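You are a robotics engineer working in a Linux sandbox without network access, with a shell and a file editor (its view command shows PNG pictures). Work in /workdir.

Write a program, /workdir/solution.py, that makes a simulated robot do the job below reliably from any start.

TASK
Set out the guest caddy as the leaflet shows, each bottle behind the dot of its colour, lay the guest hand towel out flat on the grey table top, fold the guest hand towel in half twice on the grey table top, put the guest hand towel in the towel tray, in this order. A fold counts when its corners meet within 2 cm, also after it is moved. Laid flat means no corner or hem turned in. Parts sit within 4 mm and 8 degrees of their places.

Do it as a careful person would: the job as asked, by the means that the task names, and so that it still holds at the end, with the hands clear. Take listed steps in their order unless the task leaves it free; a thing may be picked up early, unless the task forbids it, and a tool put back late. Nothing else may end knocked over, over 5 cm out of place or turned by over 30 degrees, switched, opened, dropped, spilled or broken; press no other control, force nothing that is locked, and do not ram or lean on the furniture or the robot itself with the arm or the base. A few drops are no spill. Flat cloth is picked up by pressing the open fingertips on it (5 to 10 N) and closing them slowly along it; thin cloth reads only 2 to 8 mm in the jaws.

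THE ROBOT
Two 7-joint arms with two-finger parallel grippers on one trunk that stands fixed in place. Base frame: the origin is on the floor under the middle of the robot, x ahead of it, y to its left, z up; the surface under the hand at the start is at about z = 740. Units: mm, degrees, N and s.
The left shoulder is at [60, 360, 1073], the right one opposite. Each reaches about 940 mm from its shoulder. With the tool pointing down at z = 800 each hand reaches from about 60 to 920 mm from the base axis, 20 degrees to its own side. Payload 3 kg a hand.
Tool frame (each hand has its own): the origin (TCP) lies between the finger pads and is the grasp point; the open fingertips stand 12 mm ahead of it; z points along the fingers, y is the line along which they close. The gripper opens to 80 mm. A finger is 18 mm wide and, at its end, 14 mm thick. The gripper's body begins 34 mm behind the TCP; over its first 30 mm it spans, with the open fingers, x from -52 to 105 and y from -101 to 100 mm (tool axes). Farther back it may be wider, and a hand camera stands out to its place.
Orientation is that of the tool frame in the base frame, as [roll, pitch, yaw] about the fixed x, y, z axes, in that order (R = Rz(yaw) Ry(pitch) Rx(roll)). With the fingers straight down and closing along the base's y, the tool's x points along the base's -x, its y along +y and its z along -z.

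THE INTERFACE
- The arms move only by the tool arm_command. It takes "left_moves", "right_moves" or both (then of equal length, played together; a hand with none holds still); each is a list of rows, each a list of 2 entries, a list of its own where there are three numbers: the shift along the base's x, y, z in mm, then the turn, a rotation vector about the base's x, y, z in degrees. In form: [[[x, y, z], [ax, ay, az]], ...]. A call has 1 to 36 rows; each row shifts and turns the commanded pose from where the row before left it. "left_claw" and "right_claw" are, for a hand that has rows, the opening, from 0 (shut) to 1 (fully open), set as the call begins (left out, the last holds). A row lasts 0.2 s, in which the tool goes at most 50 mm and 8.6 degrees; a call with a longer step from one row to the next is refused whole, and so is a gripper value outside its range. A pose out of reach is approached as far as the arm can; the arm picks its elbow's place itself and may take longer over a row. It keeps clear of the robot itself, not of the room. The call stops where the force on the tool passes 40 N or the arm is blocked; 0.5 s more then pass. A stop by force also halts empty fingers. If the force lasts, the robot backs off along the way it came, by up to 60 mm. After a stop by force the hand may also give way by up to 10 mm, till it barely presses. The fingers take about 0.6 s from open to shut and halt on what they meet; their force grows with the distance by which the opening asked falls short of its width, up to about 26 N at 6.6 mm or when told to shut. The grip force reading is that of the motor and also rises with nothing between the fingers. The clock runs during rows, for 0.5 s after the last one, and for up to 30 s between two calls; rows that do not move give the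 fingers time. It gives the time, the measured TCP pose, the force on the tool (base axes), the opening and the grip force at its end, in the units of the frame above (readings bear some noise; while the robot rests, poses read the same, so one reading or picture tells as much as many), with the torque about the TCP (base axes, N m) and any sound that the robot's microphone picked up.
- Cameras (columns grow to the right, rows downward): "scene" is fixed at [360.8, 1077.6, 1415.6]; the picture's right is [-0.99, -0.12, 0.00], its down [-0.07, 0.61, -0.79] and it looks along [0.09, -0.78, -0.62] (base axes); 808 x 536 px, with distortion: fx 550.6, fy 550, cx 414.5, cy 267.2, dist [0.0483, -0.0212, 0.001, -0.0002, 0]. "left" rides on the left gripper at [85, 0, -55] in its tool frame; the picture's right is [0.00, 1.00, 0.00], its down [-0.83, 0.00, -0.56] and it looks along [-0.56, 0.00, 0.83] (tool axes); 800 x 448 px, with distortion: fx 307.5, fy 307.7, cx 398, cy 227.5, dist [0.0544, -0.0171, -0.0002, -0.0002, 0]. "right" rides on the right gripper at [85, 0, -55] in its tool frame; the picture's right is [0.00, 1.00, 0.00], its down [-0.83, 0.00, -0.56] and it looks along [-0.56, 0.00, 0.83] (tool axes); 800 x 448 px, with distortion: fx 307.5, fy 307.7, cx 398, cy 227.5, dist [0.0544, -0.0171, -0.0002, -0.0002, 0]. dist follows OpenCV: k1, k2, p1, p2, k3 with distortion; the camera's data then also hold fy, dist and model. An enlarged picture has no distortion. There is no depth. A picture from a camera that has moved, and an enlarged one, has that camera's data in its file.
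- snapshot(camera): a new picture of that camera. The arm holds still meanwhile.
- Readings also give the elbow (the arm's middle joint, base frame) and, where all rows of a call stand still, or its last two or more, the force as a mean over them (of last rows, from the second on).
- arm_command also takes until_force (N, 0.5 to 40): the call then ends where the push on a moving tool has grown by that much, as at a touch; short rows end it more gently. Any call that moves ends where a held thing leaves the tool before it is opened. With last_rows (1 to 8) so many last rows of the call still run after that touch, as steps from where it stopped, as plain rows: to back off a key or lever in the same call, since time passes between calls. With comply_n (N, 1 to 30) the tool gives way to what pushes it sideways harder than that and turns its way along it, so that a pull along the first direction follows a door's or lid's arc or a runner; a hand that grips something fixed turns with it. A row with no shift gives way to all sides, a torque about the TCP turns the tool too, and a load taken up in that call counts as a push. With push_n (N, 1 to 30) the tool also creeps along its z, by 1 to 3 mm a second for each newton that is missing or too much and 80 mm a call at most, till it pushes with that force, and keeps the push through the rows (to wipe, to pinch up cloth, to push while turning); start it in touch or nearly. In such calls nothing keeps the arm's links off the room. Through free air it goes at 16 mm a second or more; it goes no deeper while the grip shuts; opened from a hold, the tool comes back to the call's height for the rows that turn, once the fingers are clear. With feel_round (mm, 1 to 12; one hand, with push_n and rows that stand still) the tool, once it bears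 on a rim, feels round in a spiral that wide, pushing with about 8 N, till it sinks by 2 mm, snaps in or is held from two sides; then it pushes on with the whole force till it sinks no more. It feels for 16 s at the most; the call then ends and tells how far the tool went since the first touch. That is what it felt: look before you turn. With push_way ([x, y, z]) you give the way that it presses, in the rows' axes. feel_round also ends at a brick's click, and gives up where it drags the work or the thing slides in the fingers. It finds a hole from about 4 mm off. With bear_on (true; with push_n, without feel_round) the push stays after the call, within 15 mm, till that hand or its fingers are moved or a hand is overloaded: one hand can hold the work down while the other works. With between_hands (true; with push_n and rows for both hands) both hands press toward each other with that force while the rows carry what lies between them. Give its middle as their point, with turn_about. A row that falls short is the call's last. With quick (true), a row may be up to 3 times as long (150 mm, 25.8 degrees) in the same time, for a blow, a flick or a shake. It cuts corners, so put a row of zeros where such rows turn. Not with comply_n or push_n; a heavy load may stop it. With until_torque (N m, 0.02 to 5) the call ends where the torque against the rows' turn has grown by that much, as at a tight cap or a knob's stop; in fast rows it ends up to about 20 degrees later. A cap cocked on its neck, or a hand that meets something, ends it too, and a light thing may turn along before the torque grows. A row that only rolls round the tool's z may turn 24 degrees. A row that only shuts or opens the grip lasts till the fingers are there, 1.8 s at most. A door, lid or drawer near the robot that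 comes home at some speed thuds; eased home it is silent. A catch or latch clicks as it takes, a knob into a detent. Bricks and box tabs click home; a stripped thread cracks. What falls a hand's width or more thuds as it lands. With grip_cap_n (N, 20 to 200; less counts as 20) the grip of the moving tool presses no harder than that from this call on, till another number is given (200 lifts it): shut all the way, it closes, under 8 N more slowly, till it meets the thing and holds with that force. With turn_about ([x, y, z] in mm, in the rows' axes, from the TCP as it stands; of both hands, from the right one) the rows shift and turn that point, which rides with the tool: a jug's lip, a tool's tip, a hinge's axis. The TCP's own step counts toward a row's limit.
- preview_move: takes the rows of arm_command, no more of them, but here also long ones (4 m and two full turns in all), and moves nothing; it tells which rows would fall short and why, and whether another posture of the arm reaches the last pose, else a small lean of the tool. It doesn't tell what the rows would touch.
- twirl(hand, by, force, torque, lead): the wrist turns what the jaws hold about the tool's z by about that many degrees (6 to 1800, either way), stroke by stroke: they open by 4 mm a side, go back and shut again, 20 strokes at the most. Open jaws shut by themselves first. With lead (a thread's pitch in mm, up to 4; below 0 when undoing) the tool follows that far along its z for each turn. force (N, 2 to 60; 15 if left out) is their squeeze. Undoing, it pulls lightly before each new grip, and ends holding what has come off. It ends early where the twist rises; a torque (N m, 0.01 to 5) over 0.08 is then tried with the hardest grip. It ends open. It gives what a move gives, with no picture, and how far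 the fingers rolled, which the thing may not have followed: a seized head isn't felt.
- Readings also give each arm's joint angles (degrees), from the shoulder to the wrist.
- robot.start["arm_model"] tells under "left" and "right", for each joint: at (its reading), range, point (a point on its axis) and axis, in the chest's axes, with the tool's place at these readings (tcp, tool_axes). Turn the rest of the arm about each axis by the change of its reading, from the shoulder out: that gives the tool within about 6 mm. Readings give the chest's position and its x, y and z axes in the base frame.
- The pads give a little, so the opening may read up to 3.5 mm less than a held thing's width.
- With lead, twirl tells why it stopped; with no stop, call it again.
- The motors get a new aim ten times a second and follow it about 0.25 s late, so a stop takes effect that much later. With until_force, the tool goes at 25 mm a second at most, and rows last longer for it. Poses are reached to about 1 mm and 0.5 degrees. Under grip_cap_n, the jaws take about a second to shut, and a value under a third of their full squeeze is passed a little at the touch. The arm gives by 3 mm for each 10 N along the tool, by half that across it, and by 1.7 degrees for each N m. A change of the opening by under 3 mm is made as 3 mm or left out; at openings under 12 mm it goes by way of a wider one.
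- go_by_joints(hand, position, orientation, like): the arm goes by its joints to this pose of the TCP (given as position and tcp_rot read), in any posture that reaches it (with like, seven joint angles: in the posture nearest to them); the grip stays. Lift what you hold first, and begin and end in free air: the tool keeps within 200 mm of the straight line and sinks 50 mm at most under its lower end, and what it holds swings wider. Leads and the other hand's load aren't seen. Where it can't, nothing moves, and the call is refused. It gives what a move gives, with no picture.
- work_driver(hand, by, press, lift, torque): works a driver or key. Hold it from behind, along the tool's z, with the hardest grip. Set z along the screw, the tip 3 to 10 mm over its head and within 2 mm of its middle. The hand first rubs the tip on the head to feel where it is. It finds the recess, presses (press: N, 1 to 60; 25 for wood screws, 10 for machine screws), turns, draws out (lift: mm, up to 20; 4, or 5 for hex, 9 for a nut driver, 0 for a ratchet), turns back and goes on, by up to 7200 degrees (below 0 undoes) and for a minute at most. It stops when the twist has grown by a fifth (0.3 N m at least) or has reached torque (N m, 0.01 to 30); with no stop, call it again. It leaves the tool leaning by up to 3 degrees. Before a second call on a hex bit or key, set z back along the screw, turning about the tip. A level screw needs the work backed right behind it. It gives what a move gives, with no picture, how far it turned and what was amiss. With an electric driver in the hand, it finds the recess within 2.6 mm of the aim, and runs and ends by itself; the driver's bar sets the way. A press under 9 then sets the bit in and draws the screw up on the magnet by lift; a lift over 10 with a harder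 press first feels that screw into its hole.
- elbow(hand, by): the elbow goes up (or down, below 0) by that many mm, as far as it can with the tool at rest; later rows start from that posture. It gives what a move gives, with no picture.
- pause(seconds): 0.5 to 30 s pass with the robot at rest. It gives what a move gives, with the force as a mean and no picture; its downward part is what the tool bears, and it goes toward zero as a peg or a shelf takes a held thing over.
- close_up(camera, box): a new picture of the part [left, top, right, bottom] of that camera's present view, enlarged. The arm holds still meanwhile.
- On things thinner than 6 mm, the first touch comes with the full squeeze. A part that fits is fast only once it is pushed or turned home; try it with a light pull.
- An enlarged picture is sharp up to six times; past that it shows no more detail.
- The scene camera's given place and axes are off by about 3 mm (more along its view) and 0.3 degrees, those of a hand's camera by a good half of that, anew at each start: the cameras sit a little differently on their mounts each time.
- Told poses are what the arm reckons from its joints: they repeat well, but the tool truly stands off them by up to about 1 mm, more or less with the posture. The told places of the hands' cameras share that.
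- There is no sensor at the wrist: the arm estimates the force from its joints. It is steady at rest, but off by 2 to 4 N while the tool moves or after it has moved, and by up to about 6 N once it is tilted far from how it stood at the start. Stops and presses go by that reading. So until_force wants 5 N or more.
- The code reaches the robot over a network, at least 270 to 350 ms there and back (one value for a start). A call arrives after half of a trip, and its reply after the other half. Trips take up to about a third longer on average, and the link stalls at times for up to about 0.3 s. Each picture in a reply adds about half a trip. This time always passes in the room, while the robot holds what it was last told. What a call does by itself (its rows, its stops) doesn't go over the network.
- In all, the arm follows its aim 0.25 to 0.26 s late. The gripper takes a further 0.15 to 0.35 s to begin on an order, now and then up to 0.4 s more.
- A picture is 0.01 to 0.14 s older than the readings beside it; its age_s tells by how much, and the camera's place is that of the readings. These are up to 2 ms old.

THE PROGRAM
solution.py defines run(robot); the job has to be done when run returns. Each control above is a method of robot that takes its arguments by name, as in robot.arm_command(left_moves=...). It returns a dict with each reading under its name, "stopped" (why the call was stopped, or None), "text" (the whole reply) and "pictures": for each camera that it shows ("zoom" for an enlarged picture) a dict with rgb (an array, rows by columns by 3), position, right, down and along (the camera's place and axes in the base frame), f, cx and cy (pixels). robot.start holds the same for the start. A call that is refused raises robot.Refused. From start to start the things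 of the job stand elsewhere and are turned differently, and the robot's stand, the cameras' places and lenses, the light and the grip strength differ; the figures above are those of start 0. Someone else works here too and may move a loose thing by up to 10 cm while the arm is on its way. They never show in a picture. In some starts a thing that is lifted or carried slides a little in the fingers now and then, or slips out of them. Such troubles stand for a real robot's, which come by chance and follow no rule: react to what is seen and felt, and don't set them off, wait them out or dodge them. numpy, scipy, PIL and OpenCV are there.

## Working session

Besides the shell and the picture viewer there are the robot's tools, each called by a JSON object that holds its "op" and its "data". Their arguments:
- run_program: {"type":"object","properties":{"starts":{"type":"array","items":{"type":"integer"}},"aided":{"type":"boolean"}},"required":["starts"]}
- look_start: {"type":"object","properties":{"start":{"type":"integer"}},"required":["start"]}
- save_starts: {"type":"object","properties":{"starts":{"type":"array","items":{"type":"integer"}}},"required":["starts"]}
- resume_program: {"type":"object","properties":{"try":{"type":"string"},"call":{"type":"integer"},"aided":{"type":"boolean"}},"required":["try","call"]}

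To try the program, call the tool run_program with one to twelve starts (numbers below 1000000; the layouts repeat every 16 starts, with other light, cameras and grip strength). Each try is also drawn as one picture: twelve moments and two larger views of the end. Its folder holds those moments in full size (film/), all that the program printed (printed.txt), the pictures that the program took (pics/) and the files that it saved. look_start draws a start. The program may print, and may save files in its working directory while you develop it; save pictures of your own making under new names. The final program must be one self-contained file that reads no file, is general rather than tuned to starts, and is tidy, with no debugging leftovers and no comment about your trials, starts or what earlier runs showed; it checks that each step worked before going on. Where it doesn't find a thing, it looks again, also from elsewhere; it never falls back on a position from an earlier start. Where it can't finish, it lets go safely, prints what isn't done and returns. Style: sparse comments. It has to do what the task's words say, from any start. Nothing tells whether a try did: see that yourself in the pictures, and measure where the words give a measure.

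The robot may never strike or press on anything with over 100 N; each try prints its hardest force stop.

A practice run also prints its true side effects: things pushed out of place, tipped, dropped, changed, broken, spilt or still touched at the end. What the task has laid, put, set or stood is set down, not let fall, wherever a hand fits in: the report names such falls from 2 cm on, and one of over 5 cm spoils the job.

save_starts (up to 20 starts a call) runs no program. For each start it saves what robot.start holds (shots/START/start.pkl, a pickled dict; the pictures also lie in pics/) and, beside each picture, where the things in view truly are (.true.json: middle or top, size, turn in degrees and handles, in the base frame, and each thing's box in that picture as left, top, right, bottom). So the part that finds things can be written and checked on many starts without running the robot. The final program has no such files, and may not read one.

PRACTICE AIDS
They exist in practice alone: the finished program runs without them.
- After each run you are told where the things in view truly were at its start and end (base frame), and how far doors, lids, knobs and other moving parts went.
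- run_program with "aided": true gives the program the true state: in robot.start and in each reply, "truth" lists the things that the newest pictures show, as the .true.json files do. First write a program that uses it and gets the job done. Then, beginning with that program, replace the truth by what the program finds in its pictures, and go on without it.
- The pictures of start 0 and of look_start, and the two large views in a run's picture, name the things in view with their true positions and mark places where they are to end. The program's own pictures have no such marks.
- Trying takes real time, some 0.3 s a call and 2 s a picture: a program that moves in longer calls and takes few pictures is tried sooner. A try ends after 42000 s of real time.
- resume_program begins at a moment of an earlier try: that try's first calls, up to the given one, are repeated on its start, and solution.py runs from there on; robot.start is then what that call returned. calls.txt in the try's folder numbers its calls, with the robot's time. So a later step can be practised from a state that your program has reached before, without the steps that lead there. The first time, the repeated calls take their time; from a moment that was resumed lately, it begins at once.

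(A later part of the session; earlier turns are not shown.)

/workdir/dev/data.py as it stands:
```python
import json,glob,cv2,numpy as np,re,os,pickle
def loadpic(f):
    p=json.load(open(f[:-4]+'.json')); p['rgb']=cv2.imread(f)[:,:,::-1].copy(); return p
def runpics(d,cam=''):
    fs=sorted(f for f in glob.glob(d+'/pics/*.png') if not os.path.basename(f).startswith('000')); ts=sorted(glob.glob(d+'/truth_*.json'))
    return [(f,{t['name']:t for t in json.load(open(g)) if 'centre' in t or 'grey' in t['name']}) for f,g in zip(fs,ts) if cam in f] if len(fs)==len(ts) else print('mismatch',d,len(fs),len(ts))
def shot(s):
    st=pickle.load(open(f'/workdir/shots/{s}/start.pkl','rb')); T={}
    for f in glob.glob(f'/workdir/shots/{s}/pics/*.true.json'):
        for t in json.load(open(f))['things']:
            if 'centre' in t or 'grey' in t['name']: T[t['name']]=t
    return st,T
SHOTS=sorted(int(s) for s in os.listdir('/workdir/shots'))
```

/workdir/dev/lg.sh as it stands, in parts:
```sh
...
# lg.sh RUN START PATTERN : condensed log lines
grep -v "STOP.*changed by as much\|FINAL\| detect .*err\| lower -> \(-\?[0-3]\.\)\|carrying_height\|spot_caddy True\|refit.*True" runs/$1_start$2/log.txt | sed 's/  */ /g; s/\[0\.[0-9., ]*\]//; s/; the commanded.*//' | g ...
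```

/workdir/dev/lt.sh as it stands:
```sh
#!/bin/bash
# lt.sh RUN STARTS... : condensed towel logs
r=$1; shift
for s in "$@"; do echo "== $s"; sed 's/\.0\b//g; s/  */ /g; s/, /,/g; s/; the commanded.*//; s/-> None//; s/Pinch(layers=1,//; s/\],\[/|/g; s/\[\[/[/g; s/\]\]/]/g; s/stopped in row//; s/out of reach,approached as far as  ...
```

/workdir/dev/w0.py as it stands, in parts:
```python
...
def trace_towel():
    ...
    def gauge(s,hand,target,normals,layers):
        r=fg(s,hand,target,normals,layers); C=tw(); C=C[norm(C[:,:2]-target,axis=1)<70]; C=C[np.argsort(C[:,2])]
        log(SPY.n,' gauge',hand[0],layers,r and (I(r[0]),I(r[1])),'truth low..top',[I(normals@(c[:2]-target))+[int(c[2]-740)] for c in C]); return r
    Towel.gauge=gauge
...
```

```bash
cd /workdir; cat src/d_bench.py; cat src/f_outline.py
```

```text
# ---------------------------------------------------------------- the table

PARKED = {hand: vec(330, 680 * SIDE[hand], 1080, 10 * SIDE[hand], 0, 0) for hand in HANDS}
UPRIGHT_ARM = [-50, -10, 0, 135, 0, 55, -40]


def yaws(limit, step):
    return [turn(z=angle) for angle in range(-limit, limit + 1, step)]


class Bench:
    """What is known of the table and of the things on it."""

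    def __init__(self, robot):
        self.arms = Arms(robot)
        self.eyes = Eyes(self.arms)
        self.parts = make_parts()
        self.caddy = self.leaflet = self.tray = self.edge = None
        self.rest = []
        self.cloth = np.zeros((0, 2))

    def headroom(self):
        """The height at which an empty hand passes over all parts."""
        return max([TABLE + 92] + [part.block(part.frame).top for part in self.parts if part.frame is not None]) + 60

    def park(self, hand):
        pose = self.arms.pose(hand)
        if norm((pose - PARKED[hand])[:3]) > 30:
            aside = eased({hand: moved(pose, (0, 150 * SIDE[hand]))})[hand]
            if norm((pose - self.arms.pose(OTHER[hand]))[:2]) < 240 and not crowding(aside, 80, self.blocks()):
                self.arms.move(hand, aside)
            if self.arms.travel(hand, PARKED[hand], 980, gap=80) and abs(self.arms.now[hand + "_joint angles"][2]) > 18:
                self.arms.by_joints(hand, PARKED[hand], like=UPRIGHT_ARM)

    def look_at(self, xy, distance=450, hand=None):
        hand = hand or HANDS[int(xy[1] < 60)]
        poses = [looking(vec(xy, TABLE), distance, yaw, slant)
                 for slant in (4, 16, 30, -8, -20) for yaw in (0, azimuth(hand, xy))]
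        self.park(OTHER[hand])
        self.arms.travel(hand, min(poses, key=lambda pose: strain(hand, pose)), 980, gap=80)
        return self.eyes.look(hand)

    def bodies(self, but=None):
        return [body for part in self.parts if part is not but and part.frame is not None for body in part.bodies()]

    def spot_caddy(self, view, hidden=()):
        view, best = view.without(self.bodies() + list(hidden)), (0, 0, None)
        if self.caddy is not None:
            frame, score = fit(CADDY, self.caddy, [view], on_table(7, 2.5))
            best = score, 1, frame
        if best[0] < 0.5:
            spots = lattice((250, 850), (-900, 300), step=8)
            found = search(CADDY, [view], spots, TABLE, yaws(40, 5), on_table(10, 4), least=0.15)
            best = max([best] + found, key=lambda f: f[0])
        if best[0] < 0.42:
            return False
        for part in self.parts:
            if part.home:
                part.frame = best[2] @ np.linalg.inv(self.caddy) @ part.frame
        self.caddy = best[2]
        return True

    def spot_leaflet(self, views):
        spots = self.caddy[:2, 3] + lattice((80, 260), (-240, 240), step=7)
        found = search(LEAFLET, views, spots, TABLE, yaws(16, 2), on_table(10, 2), least=0.15)
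        if found and found[0][0] > 0.3:
            self.leaflet = found[0][2]

    def spot_edge(self, view):
        y = view.eye[1]
        found = search(TABLE_EDGE, [view], lattice((120, self.caddy[0, 3] - 70), (y, y), step=4), TABLE, [np.eye(3)],
                       [slide((1, 0, 0), 6), pivot((0, 0, 1), 2)], least=0.4, tries=1)
        if found and found[0][0] > 0.4 and view.covers(carry(found[0][2], level((-25, -25), (-200, 200), 0, 100))):
            self.edge = found[0][2][0, 3]
        return self.edge is not None

    def spot_tray(self, views):
        if self.tray is not None:
            frame, score = fit(TRAY, self.tray, views, on_table(7, 3))
            if score > 0.36 and sum(TRAY.matches(view, frame) for view in views) > 0.35:
                self.tray = frame
                return True
        spots = lattice((250, 850), (-150, 900), step=14)
        for score, _, frame in search(TRAY, views, spots, TABLE, yaws(90, 10), on_table(14, 6), 0.5, tries=5)[:1]:
            if score > 0.25 and (self.tray is None or max(TRAY.edges(view, frame)[3] for view in views) > 0.9):
                self.tray = frame
                return True
        return False

    def find_tray(self):
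        places = [] if self.tray is None else [self.tray[:2, 3]] * 2
        for place in places[:1] + [vec(560, y) for y in (400, 650, 150)] + places[1:]:
            if self.spot_tray([self.look_at(place, 480)]) and norm(self.tray[:2, 3] - place) < 200:
                return
        raise GiveUp("the towel tray isn't found")

    def spot_cloth(self, view):
        mask = cv2.morphologyEx(np.uint8(view.mask("purple")) & view.open, cv2.MORPH_OPEN, np.ones((15, 15)))
        points = view.onto(np.argwhere(mask[::4, ::4])[:, ::-1] * 4, TABLE + 12) if mask.any() else np.zeros((0, 2))
        self.cloth = np.unique((points / 20).round(), axis=0) * 20

    def get_bearings(self):
        views = itertools.chain(self.eyes.first.values(), (self.look_at(vec(520, y)) for y in (-300, -600, 0, 300)))
        if not any(self.spot_caddy(view) for view in views):
            raise GiveUp("the caddy isn't found")
        views = (self.look_at(self.caddy[:2, 3] - (back, -150)) for back in (220, 320, 420))
        if not any(self.spot_edge(view) for view in itertools.chain(self.eyes.first.values(), views)):
            raise GiveUp("the table's edge isn't found")
        views = [*self.eyes.first.values(), self.look_at(self.caddy[:2, 3] - (100, 0))]
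        self.spot_caddy(views[-1])
        self.spot_leaflet(views)
        self.spot_tray([self.eyes.first["left"], self.eyes.look("left")])
        return views[-1]

    def fixtures(self, hollow):
        """Blocks for the things that are to stay where they are; of a hollow tray, for its walls."""
        yaw = heading(self.caddy[:, 0])
        blocks = [Block(carry(self.caddy, (x, y, 0)), TABLE + top, half, yaw) for x, y, top, half in (
            (0, 0, CADDY_FLOOR, (67, 125)), (32, 0, CADDY_PLATE, (35, 125)), (*DISH_SEAT, 14, (30, 47)))]
        front = self.caddy @ upright((95, 0), 0) if self.leaflet is None else self.leaflet
        blocks += [Block(carry(front, (97 + 12 * k, 0, 0)), TABLE + min(265, 24 * (k + 1) / LEAFLET_LEAN),
                         (97 - 12 * k, 340 if self.leaflet is None else 210), heading(front[:, 0])) for k in range(6)]
        if self.tray is not None:
            pieces = ([(141 * side, 0, (0, 106), 3) for side in (1, -1)] + [(0, 106 * side, (141, 0), 3) for side in (1, -1)]
                      if hollow else [(0, 0, (131, 96), 14)])
            blocks += [Block(carry(self.tray, (x, y, 0)), TABLE + 35, half, heading(self.tray[:, 0]), radius)
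                       for x, y, half, radius in pieces]
        return blocks + self.rest

    def blocks(self, but=None, hollow=False):
        return self.fixtures(hollow) + [p.block(p.frame) for p in self.parts if p is not but and p.frame is not None]




# ---------------------------------------------------------------- the towel's outline

WIDTH, LENGTH, LAYER = 297.0, 411.0, 6.0
Corner = namedtuple("Corner", "at inward angle doubt step")


def line_through(points):
    """The middle, direction and scatter of points along a line."""
    middle = points.mean(0)
    _, spread, axis = np.linalg.svd(points - middle, full_matrices=False)
    return middle, axis[0] * np.sign(axis[0] @ (points[-1] - points[0]) + 1e-9), spread[1] / math.sqrt(len(points))


def crossing(a, u, b, v):
    return a + u * ((b - a) @ left_of(v)) / (u @ left_of(v) + 1e-9)


class Outline:
    """The rim of the towel on the table, anticlockwise in steps of 2 mm, where it lies so many layers deep."""

    def __init__(self, view, layers=1):
        self.points, self.seen, self.area, self.corners = np.zeros((0, 2)), np.zeros(0, bool), 0.0, []
        mask = cv2.morphologyEx(np.uint8(view.mask("purple")) & view.open, cv2.MORPH_CLOSE, np.ones((3, 3)))
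        bulk = cv2.morphologyEx(mask, cv2.MORPH_OPEN, np.ones((15, 15)))
        _, pieces = cv2.connectedComponents(mask)
        spots = view.onto(np.argwhere(bulk[::4, ::4])[:, ::-1] * 4, TABLE) if bulk[::4, ::4].any() else np.zeros((0, 2))
        near = pieces[::4, ::4][bulk[::4, ::4] > 0][(np.abs(spots - (560, 50)) < (440, 700)).all(1)]
        if len(near) < 40:
            return
        large = cv2.resize(np.float32(pieces == np.bincount(near).argmax()), None, fx=3, fy=3)
        rims = cv2.findContours(np.uint8(large > 0.5), cv2.RETR_EXTERNAL, cv2.CHAIN_APPROX_NONE)[0]
        pixels = (max(rims, key=len)[:, 0] - 1) / 3
        high, low = view.onto(pixels, TABLE + LAYER * layers), view.onto(pixels, TABLE + 1)
        sense = np.sign(cv2.contourArea(np.float32(high), True))
        inward = sense * left_of(np.roll(high, -12, 0) - np.roll(high, 12, 0))
        points = np.where(((view.eye[:2] - high) * inward).sum(1, keepdims=True) < 0, low, high)[::int(sense)]
        points = np.mean([np.roll(points, k, 0) for k in range(-3, 4)], 0)
        run = np.cumsum(norm(points - np.roll(points, 1, 0), axis=1))
        at = np.arange(0, run[-1], 2.0)
        self.points = np.column_stack([np.interp(at, run, c) for c in points.T])
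        seen = cv2.erode(view.open, np.ones((7, 7)))[view.index(pixels)][::int(sense)]
        self.seen = np.interp(at, run, seen) > 0.99
        self.area = cv2.contourArea(np.float32(self.points)) / (WIDTH * LENGTH)
        self.find_corners()

    def find_corners(self):
        """A corner of the towel is square and sharp, between straight hems; a fold seldom is all that."""
        points = self.points
        before, after = unit(points - np.roll(points, 10, 0)), unit(np.roll(points, -10, 0) - points)
        bend = np.degrees(np.arctan2((left_of(before) * after).sum(1), (before * after).sum(1)))
        for i in np.flatnonzero((bend > 45) & (bend >= np.max([np.roll(bend, k) for k in range(-10, 11)], 0))):
            arms = [points.take(i + np.arange(*span), 0, mode="wrap") for span in ((-17, -2), (3, 18))]
            if self.seen.take(i + np.arange(-9, 10), mode="wrap").all():
                (a, u, first), (b, v, second) = map(line_through, arms)
                angle, tip = 180 - wrap(heading(v) - heading(u), 90), crossing(a, u, b, v)
                blunt = norm(points.take(i + np.arange(-4, 5), 0, mode="wrap") - tip, axis=1).min()
                doubt = abs(angle - 88) / 15 + blunt / 3 + (first + second) / 1.5
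                self.corners.append(Corner(tip if blunt < 6 else points[i], unit(v - u), angle, doubt, i))

    def plain_spot(self, step):
        middle, along, _ = line_through(self.points.take(step + np.arange(-12, 13), 0, mode="wrap"))
        return Corner(middle, left_of(along), 180.0, 3.5, step % len(self.points))

    def hems(self):
        """(doubt, first end, second end) for stretches of the rim that may be a short hem, likeliest first."""
        pairs, found = list(itertools.permutations(self.corners, 2)), []
        for corner in self.corners:
            pairs += [(corner, self.plain_spot(corner.step + 140)), (self.plain_spot(corner.step - 140), corner)]
        for a, b in pairs:
            chord, rim = norm(a.at - b.at), 2 * ((b.step - a.step) % len(self.points))
            if 190 < chord < 420:
                misfit = min(abs(rim - WIDTH), abs(rim - LENGTH) + 30) / 20 + (rim - chord) / 40
                found.append((a.doubt + b.doubt + misfit, a, b))
        return sorted(found, key=lambda hem: hem[0])

    @property
    def middle(self):
        return (self.points.min(0) + self.points.max(0)) / 2

    def inside(self, xy):
        return cv2.pointPolygonTest(np.float32(self.points), tuple(xy), True)

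    def square_corner(self, xy, yaw, within):
        """Where the outermost layers near xy end, for a corner that points toward yaw; None if it isn't in view."""
        near = np.flatnonzero(norm(self.points - xy, axis=1) < within)
        if not len(near):
            return None
        tip = near[np.argmax(self.points[near] @ way(yaw))]
        steps = tip + np.arange(-14, 15)
        rim, normals = self.points.take(steps, 0, mode="wrap"), way(yaw + vec(-45, 45))
        corner = (rim @ normals.T).max(0) @ normals
        good = self.seen.take(steps[7:-7], mode="wrap").all() and norm(corner - self.points[tip]) < 19
        return corner if good else None

    def quad(self, ahead=0.0):
        """Looking that way, the corners at the far right, far left, near left and near right; None if it has no four."""
        yaws = wrap(cv2.minAreaRect(np.float32(self.points))[2], ahead, 90) + vec(-45, 45, 135, 225)
        corners = [self.square_corner(self.middle, yaw, LENGTH) for yaw in yaws]
        return None if any(corner is None for corner in corners) else np.array(corners)

    def end_corners(self, ahead):
        quad = self.quad(ahead)
        return [Corner(quad[i], unit(unit(quad[[i - 1, i + 1]] - quad[i]).sum(0)), 90.0, 0.0, 0) for i in (0, 1)]

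    def is_rectangle(self, depth, width, slack, ahead=0.0):
        quad = self.quad(ahead)
        if quad is None:
            return False
        lengths = norm(quad - np.roll(quad, 1, 0), axis=1)
        filled = self.area * WIDTH * LENGTH / cv2.contourArea(np.float32(quad))
        return np.abs(lengths - [depth, width] * 2).max() < slack and abs(filled - 1) < 0.07


def top_corner(view, near, normals, layers):
    """The corner of the uppermost layer: going outward along either normal, it ends at the first dark line."""
    steps, ends = np.arange(-70.0, 36.0), vec(-25, -25)
    for k in (0, 1, 0, 1):
        beside = ends[1 - k] - np.arange(7, 24, 2)
        spots = near + steps[:, None, None] * normals[k] + beside[:, None] * normals[1 - k]
        pixels = np.float32(view.pixels(at_height(spots, TABLE + LAYER * layers)))
        profile = np.log(cv2.remap(np.float32(view.image[..., 0]), pixels, None, cv2.INTER_LINEAR).clip(0.02))
        dark = np.flatnonzero(np.median(profile[:-4] - profile[4:], 1) > 0.14)
        if not len(dark):
            return None
        ends[k] = steps[dark[0] + 3]
    return near + ends @ normals
```

```bash
cd /workdir; for s in 96 97 98 99 100 101 102 103 104 106 109 110; do grep -H "ERR1\|ERR2\|TRAY" runs/029_start$s/log.txt | sed 's/runs.029_start//; s/.log.txt//; s/\.0\b//g; s/, /,/g; s/\],\[/|/g' | cut -c1-170; done; grep -h "ERR" runs/028_start*/log.txt | head -5
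```

```text
96:140 347.3 ERR1 (7,16) 0 [-23,17,3] [2,24,5]
96:185 456.1 ERR1 (7,16) 0 [-4,14,3] [16,24,2]
96:316 807.9 ERR1 (7,16) 1 [-5,2,9] [-6,14,5]
97:52 115.5 ERR1 (7,16) 1 [2,6,9] [3,16,19]
97:81 184.2 ERR2 [[0,0,3|2,6,8|4,16,13|2,-6,27]] 22 [206,160,205,147]
97:105 232.3 TRAY [[0,0,9|2,5,14|7,10,18|5,-13,30]] 23 [207,156,204,149] [2,-16] -1
97:217 455.2 ERR1 (4,14) 1 [-2,4,9] [3,10,13]
97:246 522.3 ERR2 [[0,0,3|-1,5,8|3,17,11|-1,-6,34]] 24 [210,160,207,147]
97:271 572.6 TRAY [[0,0,9|4,2,14|8,15,17|8,-4,28]] 19 [212,158,205,150] [3,-11] -3
98:53 122.3 ERR1 (4,14) 1 [-3,9,5] [-4,16,16]
98:82 191.3 ERR2 [[0,0,3|-2,9,8|-1,21,16|0,1,32]] 21 [209,164,208,147]
98:107 242.2 TRAY [[0,0,9|2,4,14|-5,19,22|-17,6,29]] 20 [208,157,197,152] [-2,-10] -3
98:205 470.8 ERR2 [[0,0,3|3,4,8|3,16,14|-4,-7,31]] 24 [207,157,205,149]
98:243 543.7 TRAY [[0,0,9|4,12,14|9,16,19|7,-5,33]] 21 [207,157,208,153] [1,-9] -5
99:56 136.4 ERR1 (4,14) 1 [-11,2,8] [-5,8,7]
99:85 208.1 ERR2 [[0,0,3|-11,3,9|-3,9,14|2,-9,27]] 19 [210,154,212,148]
99:110 259.6 TRAY [[0,0,9|9,3,13|26,1,10|31,-18,19]] 36 [214,146,200,155] [0,-13] 3
99:302 720.8 ERR1 (7,16) 0 [-8,10,4] [-17,14,30]
100:341 684.5 ERR1 (4,14) 0 [-5,6,10] [13,10,16]
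101:312 686 ERR1 (4,14) 0 [-9,-5,16] [32,-24,5]
102:53 120.9 ERR1 (7,16) 0 [-7,11,8] [2,19,7]
102:119 278.7 ERR1 (4,14) 0 [-11,11,12] [9,13,11]
102:185 435.6 ERR1 (7,16) 0 [-2,10,8] [-6,17,6]
102:230 533.7 ERR1 (4,14) 0 [-53,4,26] [-77,16,12]
103:54 129.2 ERR1 (7,16) 0 [1,4,7] [-8,13,17]
106:59 134.8 ERR1 (7,16) 0 [-11,7,21] [7,22,4]
106:129 291 ERR1 (7,16) 0 [-7,-2,20] [22,37,0]
106:266 643.6 ERR1 (4,14) 1 [-4,2,10] [8,12,6]
106:294 709.4 ERR2 [[0,0,3|-4,3,9|9,9,14|0,-10,28]] 21 [208,156,211,145]
106:319 758.7 TRAY [[0,0,9|-5,4,15|7,5,19|7,-20,25]] 27 [214,153,212,146] [-1,-6] -4
110:98 258.1 ERR1 (4,14) 1 [3,9,7] [9,14,6]
110:127 325.2 ERR2 [[0,0,3|3,9,8|12,12,14|-9,-3,29]] 26 [205,155,212,145]
110:169 419.7 TRAY [[0,0,9|3,5,14|8,10,20|-10,-9,33]] 25 [207,155,209,147] [0,-4] -3
110:323 788.9 ERR1 (7,16) 1 [-2,9,2] [2,12,5]
170.6 ERR1 34 24 16 [0, 6, 5] [1, 12, 13] [210, 299, 207, 299] 1 far -1
225.6 ERR2 54 18 20 ([[0, 0, 3], [2, 7, 8], [2, 17, 15], [-3, -2, 28]], 19) [206, 159, 205, 145] ([-1, -6], 0)
123.2 ERR1 34 14 14 [2, 6, 14] [1, 14, 15] [210, 300, 210, 299] 1 far -3
182.1 ERR2 60 36 26 ([[0, 0, 3], [4, 6, 8], [0, 24, 20], [-11, 6, 30]], 24) [209, 161, 202, 150] ([0, -5], 0)
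623.3 ERR1 34 14 17 [-2, 11, 10] [12, 15, 7] [211, 305, 207, 303] 1 far 0
```

```bash
cd /workdir; for r in 028 029; do for f in runs/${r}_start*/log.txt; do grep -H "sight 25\|ERR1\|gauge . 2\|choose_site" $f | grep -B3 "ERR1" | sed 's/runs.0//; s/_start/ /; s/.log.txt//; s/\.0\b//g; s/, /,/g; s/\],\[/|/g; s/truth low..top//; s/  */ /g' | cut -c1-130; done; done | grep -v "^--" | awk '{printf "%s%s", $0, ($0 ~ /ERR1/ ? "\n" : " ## ")}' | sed 's/## [0-9]* [0-9]*:[0-9]* /## /g' | cut -c1-330
```

```text
28 32:59 sight 25 [[-1,0|1,2]] jaw [[[16,-2,-4]|[17,2,8]]] [4.6,4.5] ## gauge l 2 ([-2,5|2,4]) [[-1,0,3|-1,6,8]] ## gauge r 2 ([-3,-15|1,0]) [[0,-2,3|2,-14,16]] ## 28 32:170.6 ERR1 34 24 16 [0,6,5] [1,12,13] [210,299,207,299] 1 far -1
28 33:45 sight 25 [[0,1|0,0]] jaw [[[13,-1,13]|[-5,1,2]]] [4.4,4.8] ## gauge l 2 ([-2,4|3,4]) [[-1,-3,3|1,3,17]] ## gauge r 2 ([-4,-12|3,0]) [[1,-4,3|2,-18,18]] ## 28 33:123.2 ERR1 34 14 14 [2,6,14] [1,14,15] [210,300,210,299] 1 far -3
28 33:259 sight 25 [[1,1|0,0]] jaw [[[11,0,-13]|[10,1,10]]] [3,4.6] ## gauge l 2 ([-3,8|1,8]) [[-2,-4,3|-4,7,13]] ## gauge r 2 ([8,-13|9,2]) [[-4,-1,3|8,-16,10]] ## 28 33:623.3 ERR1 34 14 17 [-2,11,10] [12,15,7] [211,305,207,303] 1 far 0
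28 34:48 sight 25 [[1,0|1,1]] jaw [[[8,-1,13]|[7,1,11]]] [4.2,4.3] ## gauge l 2 ([2,-2|4,0]) [[-3,-1,3|5,0,13]] ## gauge r 2 ([-5,-3|0,0]) [[-1,-3,3|-5,-7,20]] ## 28 34:136.9 ERR1 34 8 6 [8,1,10] [-4,4,17] [209,295,210,299] 1 far -2
28 34:206 sight 25 [[1,-1|-1,0]] jaw [[[10,-1,7]|[9,1,4]]] [5,4.5] ## gauge l 2 ([-1,1|2,4]) [[-1,-1,3|0,5,11]] ## gauge r 2 ([26,-17|28,-18]) [[27,-23,3|-4,-2,6]] ## 28 34:499.5 ERR1 34 14 33 [2,6,8] [-31,-19,3] [219,295,210,300] 1 far 4
28 34:346 sight 25 [[1,0|1,0]] jaw [[[9,-1,10]|[5,2,12]]] [4.3,4.2] ## gauge l 2 ([-46,1|2,-2]) [[-1,-2,3|-58,8,19]] ## gauge r 2 ([-56,-14|0,-1]) [[-3,-3,3|-43,-16,21]] ## 28 34:857.5 ERR1 43 8 58 [-57,9,16] [-41,12,18] [198,295,207,302] 1 far -30
28 35:50 sight 25 [[3,-1|1,0]] jaw [[[3,0,-3]|[0,1,11]]] [4.3,4.3] ## gauge l 2 ([-11,7|1,7]) [[0,0,3|-10,6,8]] ## gauge r 2 ([-1,-14|1,2]) [[-5,-2,3|2,-18,13]] ## 28 35:136.4 ERR1 43 8 16 [-10,6,5] [7,16,10] [210,302,208,303] 1 far -1
28 38:44 sight 25 [[-1,2|1,1]] jaw [[[18,-1,12]|[15,2,10]]] [4.7,3.4] ## gauge l 2 ([0,5|2,5]) [[-1,-6,3|2,2,10]] ## gauge r 2 ([0,-12|0,1]) [[-3,0,3|0,-15,17]] ## 28 38:128.3 ERR1 34 24 13 [3,8,7] [2,15,14] [209,305,209,300] 1 far -1
28 39:60 sight 25 [[2,-10|2,0]] jaw [[[4,0,1]|[3,-1,-4]]] [2.7,3.4] ## gauge l 2 ([-14,7|1,9]) [[-1,6,3|-21,10,9]] ## gauge r 2 ([-5,-10|0,1]) [[0,0,3|-3,-11,9]] ## ERR1 34 8 18 [-20,4,6] [-3,11,6] [207,296,205,299] 1 far 1
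28 39:363 sight 25 [[1,-1|1,0]] jaw [[[9,0,2]|[0,0,-9]]] [2.9,2.9] ## gauge l 2 ([-45,-11|0,-1]) [[1,-2,3|-46,0,36]] ## gauge r 2 ([-52,-9|-2,4]) [[-3,4,3]] ## 28 39:928.7 ERR1 34 14 54 [-47,2,33] [-96,13,12] [201,299,206,300] 1 far -33
28 41:45 sight 25 [[0,2|0,0]] jaw [[[10,-1,12]|[10,1,6]]] [4.6,4.6] ## gauge l 2 ([-1,4|1,4]) [[-3,-3,3|-1,4,12]] ## gauge r 2 ([-3,-10|-1,2]) [[-6,0,3|0,-13,21]] ## 28 41:130.3 ERR1 43 14 12 [2,7,9] [6,13,18] [206,302,209,300] 1 far -14
28 41:349 sight 25 [[-1,2|0,1]] jaw [[[18,1,-2]|[16,0,0]]] [3.1,3] ## gauge l 2 ([-10,-4|-3,1]) [[-6,-3,8|-9,-3,14]] ## gauge r 2 ([-6,-9|-2,1]) [[-6,-2,3|-4,-16,11]] ## 28 41:903.7 ERR1 28 24 12 [-3,0,6] [1,14,8] [205,295,205,300] 1 far 10
28 42:43 sight 25 [[0,-1|1,1]] jaw [[[5,0,12]|[-4,2,-3]]] [4.3,4.3] ## gauge l 2 ([-6,4|2,4]) [[-3,-4,3|-2,2,21]] ## gauge r 2 ([-6,-11|1,0]) [[-2,-3,3|-1,-15,15]] ## 28 42:125.3 ERR1 34 8 13 [1,6,18] [1,12,12] [208,302,211,299] 1 far -5
28 42:241 sight 25 [[0,-1|0,0]] jaw [[[9,-1,13]|[8,2,12]]] [4.7,4.7] ## gauge l 2 ([1,4|3,3]) [[0,-2,3|3,1,12]] ## gauge r 2 ([20,-15|21,-1]) [[7,-4,3|20,-22,15]] ## 28 42:606.2 ERR1 34 14 25 [3,3,9] [14,17,12] [210,295,211,302] 1 far 11
28 43:43 sight 25 [[0,1|-1,-1]] jaw [[[9,-1,12]|[10,1,4]]] [4.5,4.2] ## gauge l 2 ([1,3|4,3]) [[-3,-5,3|1,-1,13]] ## gauge r 2 ([-2,-5|2,0]) [[-3,-3,3|-2,-11,18]] ## 28 43:126.7 ERR1 34 14 7 [4,4,10] [1,8,15] [211,300,210,300] 1 far -4
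28 43:258 sight 25 [[0,1|0,0]] jaw [[[9,-1,11]|[11,0,11]]] [4.5,4.6] ## gauge l 2 ([-3,5|3,5]) [[-1,-5,3|-1,2,15]] ## gauge r 2 ([8,-14|9,2]) [[-6,-1,3|8,-16,17]] ## 28 43:673.2 ERR1 34 14 18 [0,7,12] [14,15,14] [212,302,209,301] 1 far 0
28 44:50 sight 25 [[1,-1|-1,0]] jaw [[[21,-1,11]|[9,0,-12]]] [3.9,4.5] ## gauge l 2 ([-11,1|1,3]) [[-5,0,3|-14,4,8]] ## gauge r 2 ([1,-9|2,1]) [[-1,-4,3|2,-15,9]] ## ERR1 34 24 12 [-9,5,5] [3,11,6] [209,298,202,301] 1 far -4
28 44:354 sight 25 [[-1,1|0,1]] jaw [[[21,-2,11]|[11,1,-3]]] [4.5,3.1] ## gauge l 2 ([3,4|5,4]) [[1,-4,3|2,4,12]] ## gauge r 2 ([13,-15|7,6]) [[-1,2,3|13,-17,8]] ## ERR1 34 24 24 [1,8,9] [14,19,5] [211,306,210,303] 1 far 4
28 46:59 sight 25 [[2,0|0,-1]] jaw [[[9,1,8]|[5,0,1]]] [3.1,2.8] ## gauge l 2 ([2,-4|2,-1]) [[-2,-1,3|2,-1,8]] ## gauge r 2 ([1,-3|3,-1]) [[3,-4,3|2,-7,9]] ## 28 46:171.6 ERR1 28 8 4 [4,0,5] [-1,3,6] [209,295,210,300] 1 far 18
28 46:330 sight 25 [[2,0|-1,0]] jaw [[[16,1,6]|[13,1,15]]] [3.4,3.6] ## gauge l 2 ([-10,0|-2,2]) [[-7,0,3|-8,2,13]] ## gauge r 2 ([-11,-11|-2,2]) [[-3,-1,3|-4,-18,23]] ## 28 46:854.1 ERR1 28 24 17 [-1,2,10] [0,17,20] [201,300,201,301] 1 far 9
29 100:335 sight 25 [[1,-1|-1,0]] jaw [[[2,0,-9]|[17,2,8]]] [2.9,4.5] ## gauge l 2 ([-8,5|1,4]) [[0,-3,4|-5,3,14]] ## gauge r 2 ([6,-20|8,-1]) [[-3,-5,3|10,-15,19]] ## 684.5 ERR1 (4,14) 0 [-5,6,10] [13,10,16]
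29 101:306 sight 25 [[-1,1|2,2]] jaw [[[14,-1,13]|[9,1,9]]] [4.5,4] ## gauge l 2 ([27,-25|30,-21]) [[-2,-4,3|28,-30,8]] ## gauge r 2 ([-17,8|-1,5]) [[-5,0,3|-14,4,19]] ## 686 ERR1 (4,14) 0 [-9,-5,16] [32,-24,5]
29 102:47 sight 25 [[1,-1|0,0]] jaw [[[16,0,-6]|[12,0,5]]] [3.2,3] ## gauge l 2 ([-5,7|2,6]) [[1,-2,3|-6,9,11]] ## gauge r 2 ([1,-25|-3,1]) [[-5,-3,3|-3,-22,10]] ## 120.9 ERR1 (7,16) 0 [-7,11,8] [2,19,7]
29 102:113 sight 25 [[1,-1|1,1]] jaw [[[7,0,-13]|[11,0,-4]]] [3.5,3.2] ## gauge l 2 ([-9,3|0,6]) [[-1,0,3|-12,11,15]] ## gauge r 2 ([-32,-23|9,-1]) [[1,-6,3|10,-19,14]] ## 278.7 ERR1 (4,14) 0 [-11,11,12] [9,13,11]
29 102:179 sight 25 [[1,-2|1,1]] jaw [[[25,-3,-9]|[8,0,-6]]] [3.7,3.5] ## gauge l 2 ([-3,10|-2,10]) [[-3,1,3|-5,11,11]] ## gauge r 2 ([-10,-18|-1,1]) [[-2,-3,3|-9,-20,9]] ## 435.6 ERR1 (7,16) 0 [-2,10,8] [-6,17,6]
29 102:224 sight 25 [[0,-2|0,0]] jaw [[[16,0,5]|[10,1,-6]]] [3.5,3.5] ## gauge l 2 ([-67,-1|2,-1]) [[0,-1,5|-53,2,31]] ## gauge r 2 ([-42,-19|-1,1]) [[-2,-3,3]] ## 533.7 ERR1 (4,14) 0 [-53,4,26] [-77,16,12]
29 103:48 sight 25 [[0,-5|0,1]] jaw [[[16,-2,17]|[12,1,9]]] [4.3,3.6] ## gauge l 2 ([-2,-1|2,5]) [[0,2,3|1,6,10]] ## gauge r 2 ([-10,-16|2,2]) [[2,0,3|-6,-13,20]] ## 129.2 ERR1 (7,16) 0 [1,4,7] [-8,13,17]
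29 106:53 sight 25 [[1,0|0,0]] jaw [[[18,-1,-10]|[10,0,1]]] [3.4,4.1] ## gauge l 2 ([-11,0|0,0]) [[1,0,6|-10,6,27]] ## gauge r 2 ([3,-24|-1,3]) [[-6,-1,3|1,-23,7]] ## 134.8 ERR1 (7,16) 0 [-11,7,21] [7,22,4]
29 106:123 sight 25 [[1,-7|1,0]] jaw [[[13,-1,11]|[6,-1,-3]]] [3.7,4.1] ## gauge l 2 ([-11,3|-2,6]) [[-3,4,9|-10,2,29]] ## gauge r 2 ([12,-31|-6,5]) [[-6,1,3|16,-36,3]] ## 291 ERR1 (7,16) 0 [-7,-2,20] [22,37,0]
29 106:260 sight 25 [[2,0|-1,0]] jaw [[[13,0,-3]|[4,1,2]]] [3.1,4.4] ## gauge l 2 ([-10,3|-3,3]) [[-4,2,3|-9,4,13]] ## gauge r 2 ([4,-9|5,3]) [[-1,-1,3|6,-14,9]] ## 643.6 ERR1 (4,14) 1 [-4,2,10] [8,12,6]
29 110:92 sight 25 [[1,-1|0,1]] jaw [[[19,-1,11]|[8,0,-9]]] [4.6,4.3] ## gauge l 2 ([1,6|2,6]) [[-1,-2,3|2,8,10]] ## gauge r 2 ([9,-11|9,3]) [[1,2,3|10,-13,9]] ## 258.1 ERR1 (4,14) 1 [3,9,7] [9,14,6]
29 110:317 sight 25 [[-1,-4|-1,-1]] jaw [[[8,0,-4]|[11,0,-3]]] [4.3,3.2] ## gauge l 2 ([-6,2|-1,6]) [[0,1,7|-3,9,9]] ## gauge r 2 ([-2,-14|0,1]) [[-1,-1,7|0,-14,12]] ## 788.9 ERR1 (7,16) 1 [-2,9,2] [2,12,5]
29 96:134 sight 25 [[0,-1|1,-1]] jaw [[[10,0,10]|[17,0,-5]]] [3.1,3.4] ## gauge l 2 ([-21,14|0,7]) [[1,-5,6|-22,12,9]] ## gauge r 2 ([1,-22|1,0]) [[2,0,4|4,-24,9]] ## 347.3 ERR1 (7,16) 0 [-23,17,3] [2,24,5]
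29 96:179 sight 25 [[0,0|1,1]] jaw [[[12,-2,7]|[17,0,-6]]] [4.4,3.4] ## gauge l 2 ([-6,12|-1,11]) [[-1,-3,9|-4,11,12]] ## gauge r 2 ([16,-24|5,1]) [[1,1,3|18,-22,5]] ## 456.1 ERR1 (7,16) 0 [-4,14,3] [16,24,2]
29 96:310 sight 25 [[-1,-1|1,0]] jaw [[[11,-1,-1]|[13,0,-10]]] [3.1,3.1] ## gauge l 2 ([-10,1|-4,2]) [[-5,0,3|-10,2,12]] ## gauge r 2 ([-7,-16|3,-1]) [[4,-1,4|-2,-15,9]] ## 807.9 ERR1 (7,16) 1 [-5,2,9] [-6,14,5]
29 97:46 sight 25 [[0,0|0,1]] jaw [[[14,-1,13]|[12,2,11]]] [4.4,3.7] ## gauge l 2 ([0,4|4,5]) [[0,-3,3|2,3,12]] ## gauge r 2 ([0,-14|3,1]) [[2,-2,3|5,-18,22]] ## 115.5 ERR1 (7,16) 1 [2,6,9] [3,16,19]
29 97:211 sight 25 [[1,-1|-1,0]] jaw [[[18,0,12]|[9,1,-7]]] [4.4,3.4] ## gauge l 2 ([0,-2|3,-2]) [[2,-4,3|0,0,12]] ## gauge r 2 ([-7,-11|-6,1]) [[-8,-2,3|-5,-12,16]] ## 455.2 ERR1 (4,14) 1 [-2,4,9] [3,10,13]
29 98:47 sight 25 [[1,0|0,0]] jaw [[[11,0,4]|[12,1,12]]] [4.3,4.8] ## gauge l 2 ([-2,7|1,6]) [[2,-4,3|-1,5,8]] ## gauge r 2 ([-8,-15|1,-1]) [[0,-1,3|-4,-17,19]] ## 122.3 ERR1 (4,14) 1 [-3,9,5] [-4,16,16]
29 99:50 sight 25 [[1,1|1,3]] jaw [[[13,0,-4]|[22,0,7]]] [2.9,3.7] ## gauge l 2 ([-14,3|0,3]) [[0,0,3|-11,2,11]] ## gauge r 2 ([-7,-9|1,0]) [[-3,0,3|-7,-8,10]] ## 136.4 ERR1 (4,14) 1 [-11,2,8] [-5,8,7]
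29 99:296 sight 25 [[-1,1|1,2]] jaw [[[13,-1,-9]|[12,0,13]]] [3.2,3.1] ## gauge l 2 ([-6,5|3,4]) [[4,-5,3|-4,5,7]] ## gauge r 2 ([-48,-25|2,0]) [[-1,0,3|-18,-15,33]] ## 720.8 ERR1 (7,16) 0 [-8,10,4] [-17,14,30]
```

```bash
cd /workdir/dev; cat lk.py snap.py; python lk.py 029 96,104 150 5; ls -la *.png
```

```text
from snap import *
run=sys.argv[1]; t0=float(sys.argv[3]); k=int(sys.argv[4]); ims=[]
for s in sys.argv[2].split(','):
    L=[l.split() for l in open(f'/workdir/runs/{run}_start{s}/log.txt') if ' look a' in l]
    L=[l for l in L if float(l[1])>t0][:k]; row=[]
    for l in L:
        v,rgb,T=picat(run,s,int(l[0])); C=np.array(T['guest hand towel']['own_corners'],float) if 'guest hand towel' in T else np.zeros((4,3))
        c=C.mean(0); st=3.2; g=np.stack(np.meshgrid(c[1]+300-np.arange(0,600,st),c[0]+300-np.arange(0,600,st)),-1)[...,::-1]
        im=cv2.remap(rgb,np.float32(v.pixels(at_height(g,748))),None,cv2.INTER_AREA); im=np.uint8(255*(im/255.)**.8)
        for m,col in zip(C,[(255,0,0),(255,255,0),(0,255,0),(0,255,255)]):
            q=v.onto(v.pixels(m),748)[0]; cv2.circle(im,(I((c[1]+300-q[1])/st),I((c[0]+300-q[0])/st)),2,col,-1)
        cv2.putText(im,f'{s} {l[0]}',(3,14),0,.45,(255,0,0),1); row.append(im)
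    ims+=row+[row[0]*0]*(k-len(row))
sheet(ims,k)
import sys; sys.path.insert(0,'/workdir/dev')
from data import *
for f in sorted(glob.glob('/workdir/src/*.py')): exec(compile(open(f).read(),f,'exec'))
np.set_printoptions(suppress=True,precision=0,linewidth=200)
def I(x): return np.int32(np.round(x)).tolist()
def picat(run,s,n):
    d=f'/workdir/runs/{run}_start{s}'
    snaps=[int(l.split()[0]) for l in open(d+'/calls.txt') if 'snapshot' in l]
    k=[i for i,c in enumerate(snaps) if c<=n][-1]
    f=[f for f in sorted(glob.glob(d+'/pics/*.png')) if not os.path.basename(f).startswith('000')][k]
    h='left' if 'left' in f else 'right'; p=loadpic(f); g=f'{d}/truth_{snaps[k]:03d}.json'
    T={t['name']:t for t in json.load(open(g))} if os.path.exists(g) else {}
    return View(p,table_tint(loadpic(f'{d}/pics/000_{h}.png'))),p['rgb'],T
def sheet(ims,cols,out='/workdir/dev/a.png'):
    ims=list(ims); ims+=[ims[0]*0]*(-len(ims)%cols)
    cv2.imwrite(out,np.vstack([np.hstack(ims[i:i+cols]) for i in range(0,len(ims),cols)])[:,:,::-1])
def patch(v,rgb,xyz,r,size,marks=(),text=''):
    c=v.pixels(vec(xyz)); k=size/2/r; M=np.float32([[k,0,size/2-k*c[0]],[0,k,size/2-k*c[1]]]); im=cv2.warpAffine(rgb,M,(size,size),flags=cv2.INTER_CUBIC)
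    for m,col in zip(marks,[(255,0,0),(255,255,0),(0,255,0),(0,255,255),(255,255,255),(0,0,0)]): cv2.circle(im,tuple(I(M@vec(v.pixels(vec(m)),1))),3,col,-1)
    cv2.putText(im,text,(3,14),0,.45,(255,0,0),1); return im
-rw-r--r-- 1 agent agent 494257 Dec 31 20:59 a.png
-rw-r--r-- 1 agent agent 484565 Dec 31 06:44 b.png
```

View /workdir/dev/a.png

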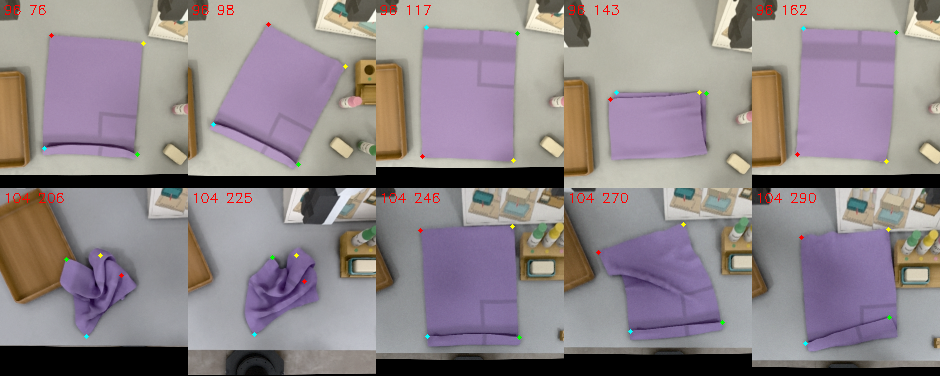

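```bash
cd /workdir; X="hems\|as much as was asked\|gauge\|sight\|drag" W=150 dev/lt.sh 029 96 | sed -n '8,48p'; ls runs/029_start96 runs/029_start96/film | head -40
```

```text
38 98.9 pleat -> True [5.8] [597,227,760,0,0,0] 
51 130.2 pleat -> False [50] [454,300,851,0,0,0] 
53 132.7 look a0.35 [204,154,278,235] [484,102,743|573,49,743|666,112,743|491,335,750] 0.36 802
62 154.2 pinch -> True L1/1 d34 gap[4.8,4.8] [([5,2.9],2),([4.1,1.7],3)] pitch[12,0] at[644,127|498,319] 
64 162 draw_taut 111.13 -> 128.82 
76 195.6 look a0.90 [384,299,373,297] [770,410,743|743,115,743|392,141,769|409,425,772] 0.91 772
82 214.1 pleat -> True [4.8] [694,162,756,0,0,0] 
 STOP 92 239  1 (left hand): the force on the tool passed its limit at 40 N (the readings are from after the stop)
94 243.3 pleat -> False [50] [724,365,852,0,0,0] 
98 247.9 look a0.89 [382,303,374,285] [782,248,743|646,-1,743|338,157,768|463,416,772] 0.9 772
107 270.9 pinch -> True L1/1 d34 gap[4.8,4.8] [([4.4,2.4],3),([4.3,2],5)] pitch[6,0] at[643,23|759,241] 
109 278.3 draw_taut 115.07 -> 128.08 
117 304 look a0.99 [415,293,411,297] [354,428,748|343,138,751|751,123,744|767,418,746] 1 751
128 327.1 pinch -> True L1/1 d34 gap[3.4,4.1] [([4.3,1.8],2),([4.3,1.8],4)] pitch[6,-6] at[364,413|353,155] 
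140 347.3 scatter -> 25.98 
140 347.3 ERR1 (7,16) 0 [-23,17,3] [2,24,5]
143 358.6 look a0.52 [202,308,215,307] [592,424,749|616,139,749|614,115,744|615,407,746] 0.52 763
152 381.5 pinch -> True L2/1 d48 gap[5.1,3.1] [([8.6,8.4],3),([7.5,7.5],1)] pitch[12,0] at[595,143|593,397] 
154 387.6 draw_taut 117.76 -> 128.26 
162 415.1 look a0.99 [409,291,415,299] [380,443,746|361,158,752|774,125,743|784,422,750] 1 752
173 439.4 pinch -> True L1/1 d34 gap[4.8,4.1] [([4.8,2.2],2),([4.1,1.8],2)] pitch[6,-6] at[390,428|372,174] 
185 456.1 scatter -> 29.85 
185 456.1 ERR1 (7,16) 0 [-4,14,3] [16,24,2]
188 467.7 look a0.52 [204,312,211,306] [593,439,752|632,154,745|616,130,743|597,425,749] 0.53 762
197 489.8 pinch -> True L2/1 d48 gap[4.1,6.8] [([9.2,8.8],2),([7.6,7.2],3)] pitch[18,0] at[604,157|578,415] 
199 496.2 draw_taut 119.95 -> 132.48 
207 522.4 look a0.56 False [406,434,758|429,144,752|666,348,743|407,415,749] 0.55 778
216 544.6 pinch -> True L1/1 d34 gap[5.4,5.1] [([6.4,3.9],9),([5.8,3.3],7)] pitch[0,6] at[365,415|402,160] 
218 551.5 draw_taut 120.48 -> 134.64 
226 577.2 look a0.82 [330,305,340,297] [450,428,749|436,131,750|727,156,743|710,452,743] 0.82 769
 PREVIEW 227 left hand would fall short: row 10 (row 10: the arm would meet the other arm; short by 37 mm and 0 degrees; another posture of the arm re
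right hand would fall short: row 8,9,10 (row 8: the arm would meet the other arm; short by 159
238 604.7 pinch -> True L1/1 d34 gap[5.4,4.8] [([5.4,2.9],11),([4.4,1.8],6)] pitch[0,0] at[405,144|704,172] 
241 616.2 draw_taut 122.00 -> 161.14 
 STOP 244 626.5  23 (right hand): the force on the tool passed its limit at 304 N (the readings are from after the stop)
246 631.2 put_down -> False 
251 649.2 look a0.83 [357,308,334,297] [498,184,743|429,458,743|739,445,746|756,150,743] 0.83 759
260 671.1 pinch -> True L1/1 d34 gap[7.1,4.8] [([6.1,3.3],7),([5.8,3.4],9)] pitch[0,0] at[399,430|435,173] 
262 677.9 draw_taut 122.00 -> 137.95 
272 707.9 look a0.84 [377,308,322,298] [430,153,743|350,427,743|707,387,745|668,94,743] 0.84 769
282 731.6 pinch -> True L1/1 d34 gap[4.4,4.8] [([7,4.8],4),([4.2,1.8],1)] pitch[24,0] at[656,111|691,372] 
runs/029_start96:
calls.txt
film
film.png
log.txt
pics
printed.txt
solution.py
truth_004.json
truth_006.json
truth_007.json
truth_011.json
truth_032.json
truth_053.json
truth_076.json
truth_096.json
truth_098.json
truth_117.json
truth_120.json
truth_121.json
truth_130.json
truth_131.json
truth_133.json
truth_134.json
truth_139.json
truth_140.json
truth_143.json
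truth_162.json
truth_165.json
truth_166.json
truth_175.json
truth_176.json
truth_178.json
truth_179.json
truth_184.json
truth_185.json
truth_188.json
truth_207.json
truth_226.json
truth_251.json
```

```bash
cd /workdir; for s in 97 98 99 106 110; do grep -H "TRIAL\|ERR2\|TRAY" runs/029_start$s/log.txt | sed 's/runs.029_start//; s/.log.txt//; s/\.0\b//g; s/, /,/g; s/\],\[/|/g' | grep -B1 -A0 "pull\|shift" | cut -c1-130; done; grep -n "release(" dev/w[1-5].py | cut -c1-170 | head; for s in 97 98 99 106 110; do grep -h "gauge . 4" runs/029_start$s/log.txt | sed 's/truth low..top//; s/, /,/g; s/\],\[/|/g' | head -4; done
```

```text
97:105 232.3 TRAY [[0,0,9|2,5,14|7,10,18|5,-13,30]] 23 [207,156,204,149] [2,-16] -1
97:122 260.2 TRIAL pull 0 [0,12] [[0,0,9|2,5,14|6,8,19|0,-9,41]] 19 L1 moved [3,-5]
98:126 295.9 TRIAL nudge2 1 -3 [[0,0,9|2,5,14|-8,13,23|-16,3,29]] 18 L1 moved [1,-4]
98:139 321.4 TRIAL shift 0 [13,-6] [[0,0,9|2,3,15|4,3,24|1,-11,33]] 14 L1 moved [10,-22]
98:205 470.8 ERR2 [[0,0,3|3,4,8|3,16,14|-4,-7,31]] 24 [207,157,205,149]
98:220 496.6 TRIAL pull 0 [0,12] [[0,0,3|3,5,8|3,16,14|-2,-3,33]] 19 L1 moved [2,-7]
99:110 259.6 TRAY [[0,0,9|9,3,13|26,1,10|31,-18,19]] 36 [214,146,200,155] [0,-13] 3
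99:125 291.5 TRIAL pull 0 [0,12] [[0,0,9|9,3,13|27,0,10|29,-14,33]] 32 L1 moved [0,0]
99:138 315 TRIAL shift 0 [-23,9] [[0,0,9|9,-1,13|22,-6,15|24,-24,26]] 33 L1 moved [-4,0]
106:339 824 TRIAL nudge 1 -9 [[0,0,9|-3,1,15|7,1,20|8,-20,27]] 24 L1 moved [3,-15]
106:352 851.2 TRIAL shift 0 [-9,10] [[0,0,9|-2,2,15|4,-19,19|5,-41,32]] 44 L1 moved [-2,3]
dev/w2.py:37:        T.carry({h:moved(p,12*inw,35)},{h:moved(p,0*inw,5)}); T.release([h],60); o=T.look(4); C=tw()[:,:2]
83  gauge l 4 ([-1,-22|3,2])  [[-1,-15,3|1,-9,8|3,1,13|1,-21,27]]
108  gauge l 4 ([-2,-20|0,1])  [[-6,-8,9|-4,-3,14|2,2,18|-1,-21,30]]
122  gauge l 4 ([-4,-22|2,-4])  [[-3,-12,9|-1,-7,14|4,-4,19|-3,-22,41]]
248  gauge l 4 ([-2,-25|3,1])  [[0,-16,3|-2,-12,8|3,1,11|-1,-22,34]]
84  gauge l 4 ([-2,-23|-1,1])  [[0,-21,3|-2,-12,8|-1,0,16|0,-20,32]]
109  gauge l 4 ([-11,-15|7,1])  [[5,-17,9|7,-13,14|0,2,22|-12,-11,29]]
114  gauge l 4 ([-11,-15|7,1])  [[5,-17,9|7,-13,14|0,2,22|-12,-11,29]]
120  gauge l 4 ([-9,-20|7,-7])  [[6,-19,9|7,-14,14|-1,-5,23|-10,-17,29]]
87  gauge l 4 ([-1,-18|0,2])  [[-3,-7,3|-14,-4,9|-6,2,14|-2,-16,27]]
112  gauge l 4 ([0,-18|2,2])  [[-29,-2,9|-3,-1,10|-20,2,13|2,-20,19]]
125  gauge l 4 ([0,-18|1,2])  [[-29,-2,9|-2,-1,10|-20,2,13|-1,-16,33]]
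138  gauge l 4 ([-12,-27|-9,-1])  [[-33,-2,9|-24,-3,13|-11,-8,15|-10,-25,26]]
296  gauge l 4 ([-4,-20|5,1])  [[-4,-8,3|-8,-5,9|4,2,14|-4,-18,28]]
321  gauge l 4 ([-1,-24|0,1])  [[-6,-5,9|-11,-1,15|1,0,19|1,-25,25]]
326  gauge l 4 ([0,-24|2,0])  [[-6,-5,9|-11,0,15|2,1,20|2,-25,25]]
333  gauge l 4 ([1,-32|5,-12])  [[-4,-12,9|-9,-12,16|2,-13,22|5,-34,25]]
129  gauge l 4 ([-19,-14|3,3])  [[-10,-10,3|-6,-1,8|3,1,14|-19,-13,29]]
134  gauge l 4 ([-19,-14|3,2])  [[-10,-10,3|-6,-1,8|3,1,14|-19,-12,28]]
140  gauge l 4 ([-18,-15|4,0])  [[-10,-11,3|-8,-5,8|5,-1,13|-18,-14,28]]
146  gauge l 4 ([-18,-16|5,-1])  [[-10,-12,3|-8,-5,8|6,-1,12|-17,-14,28]]
```

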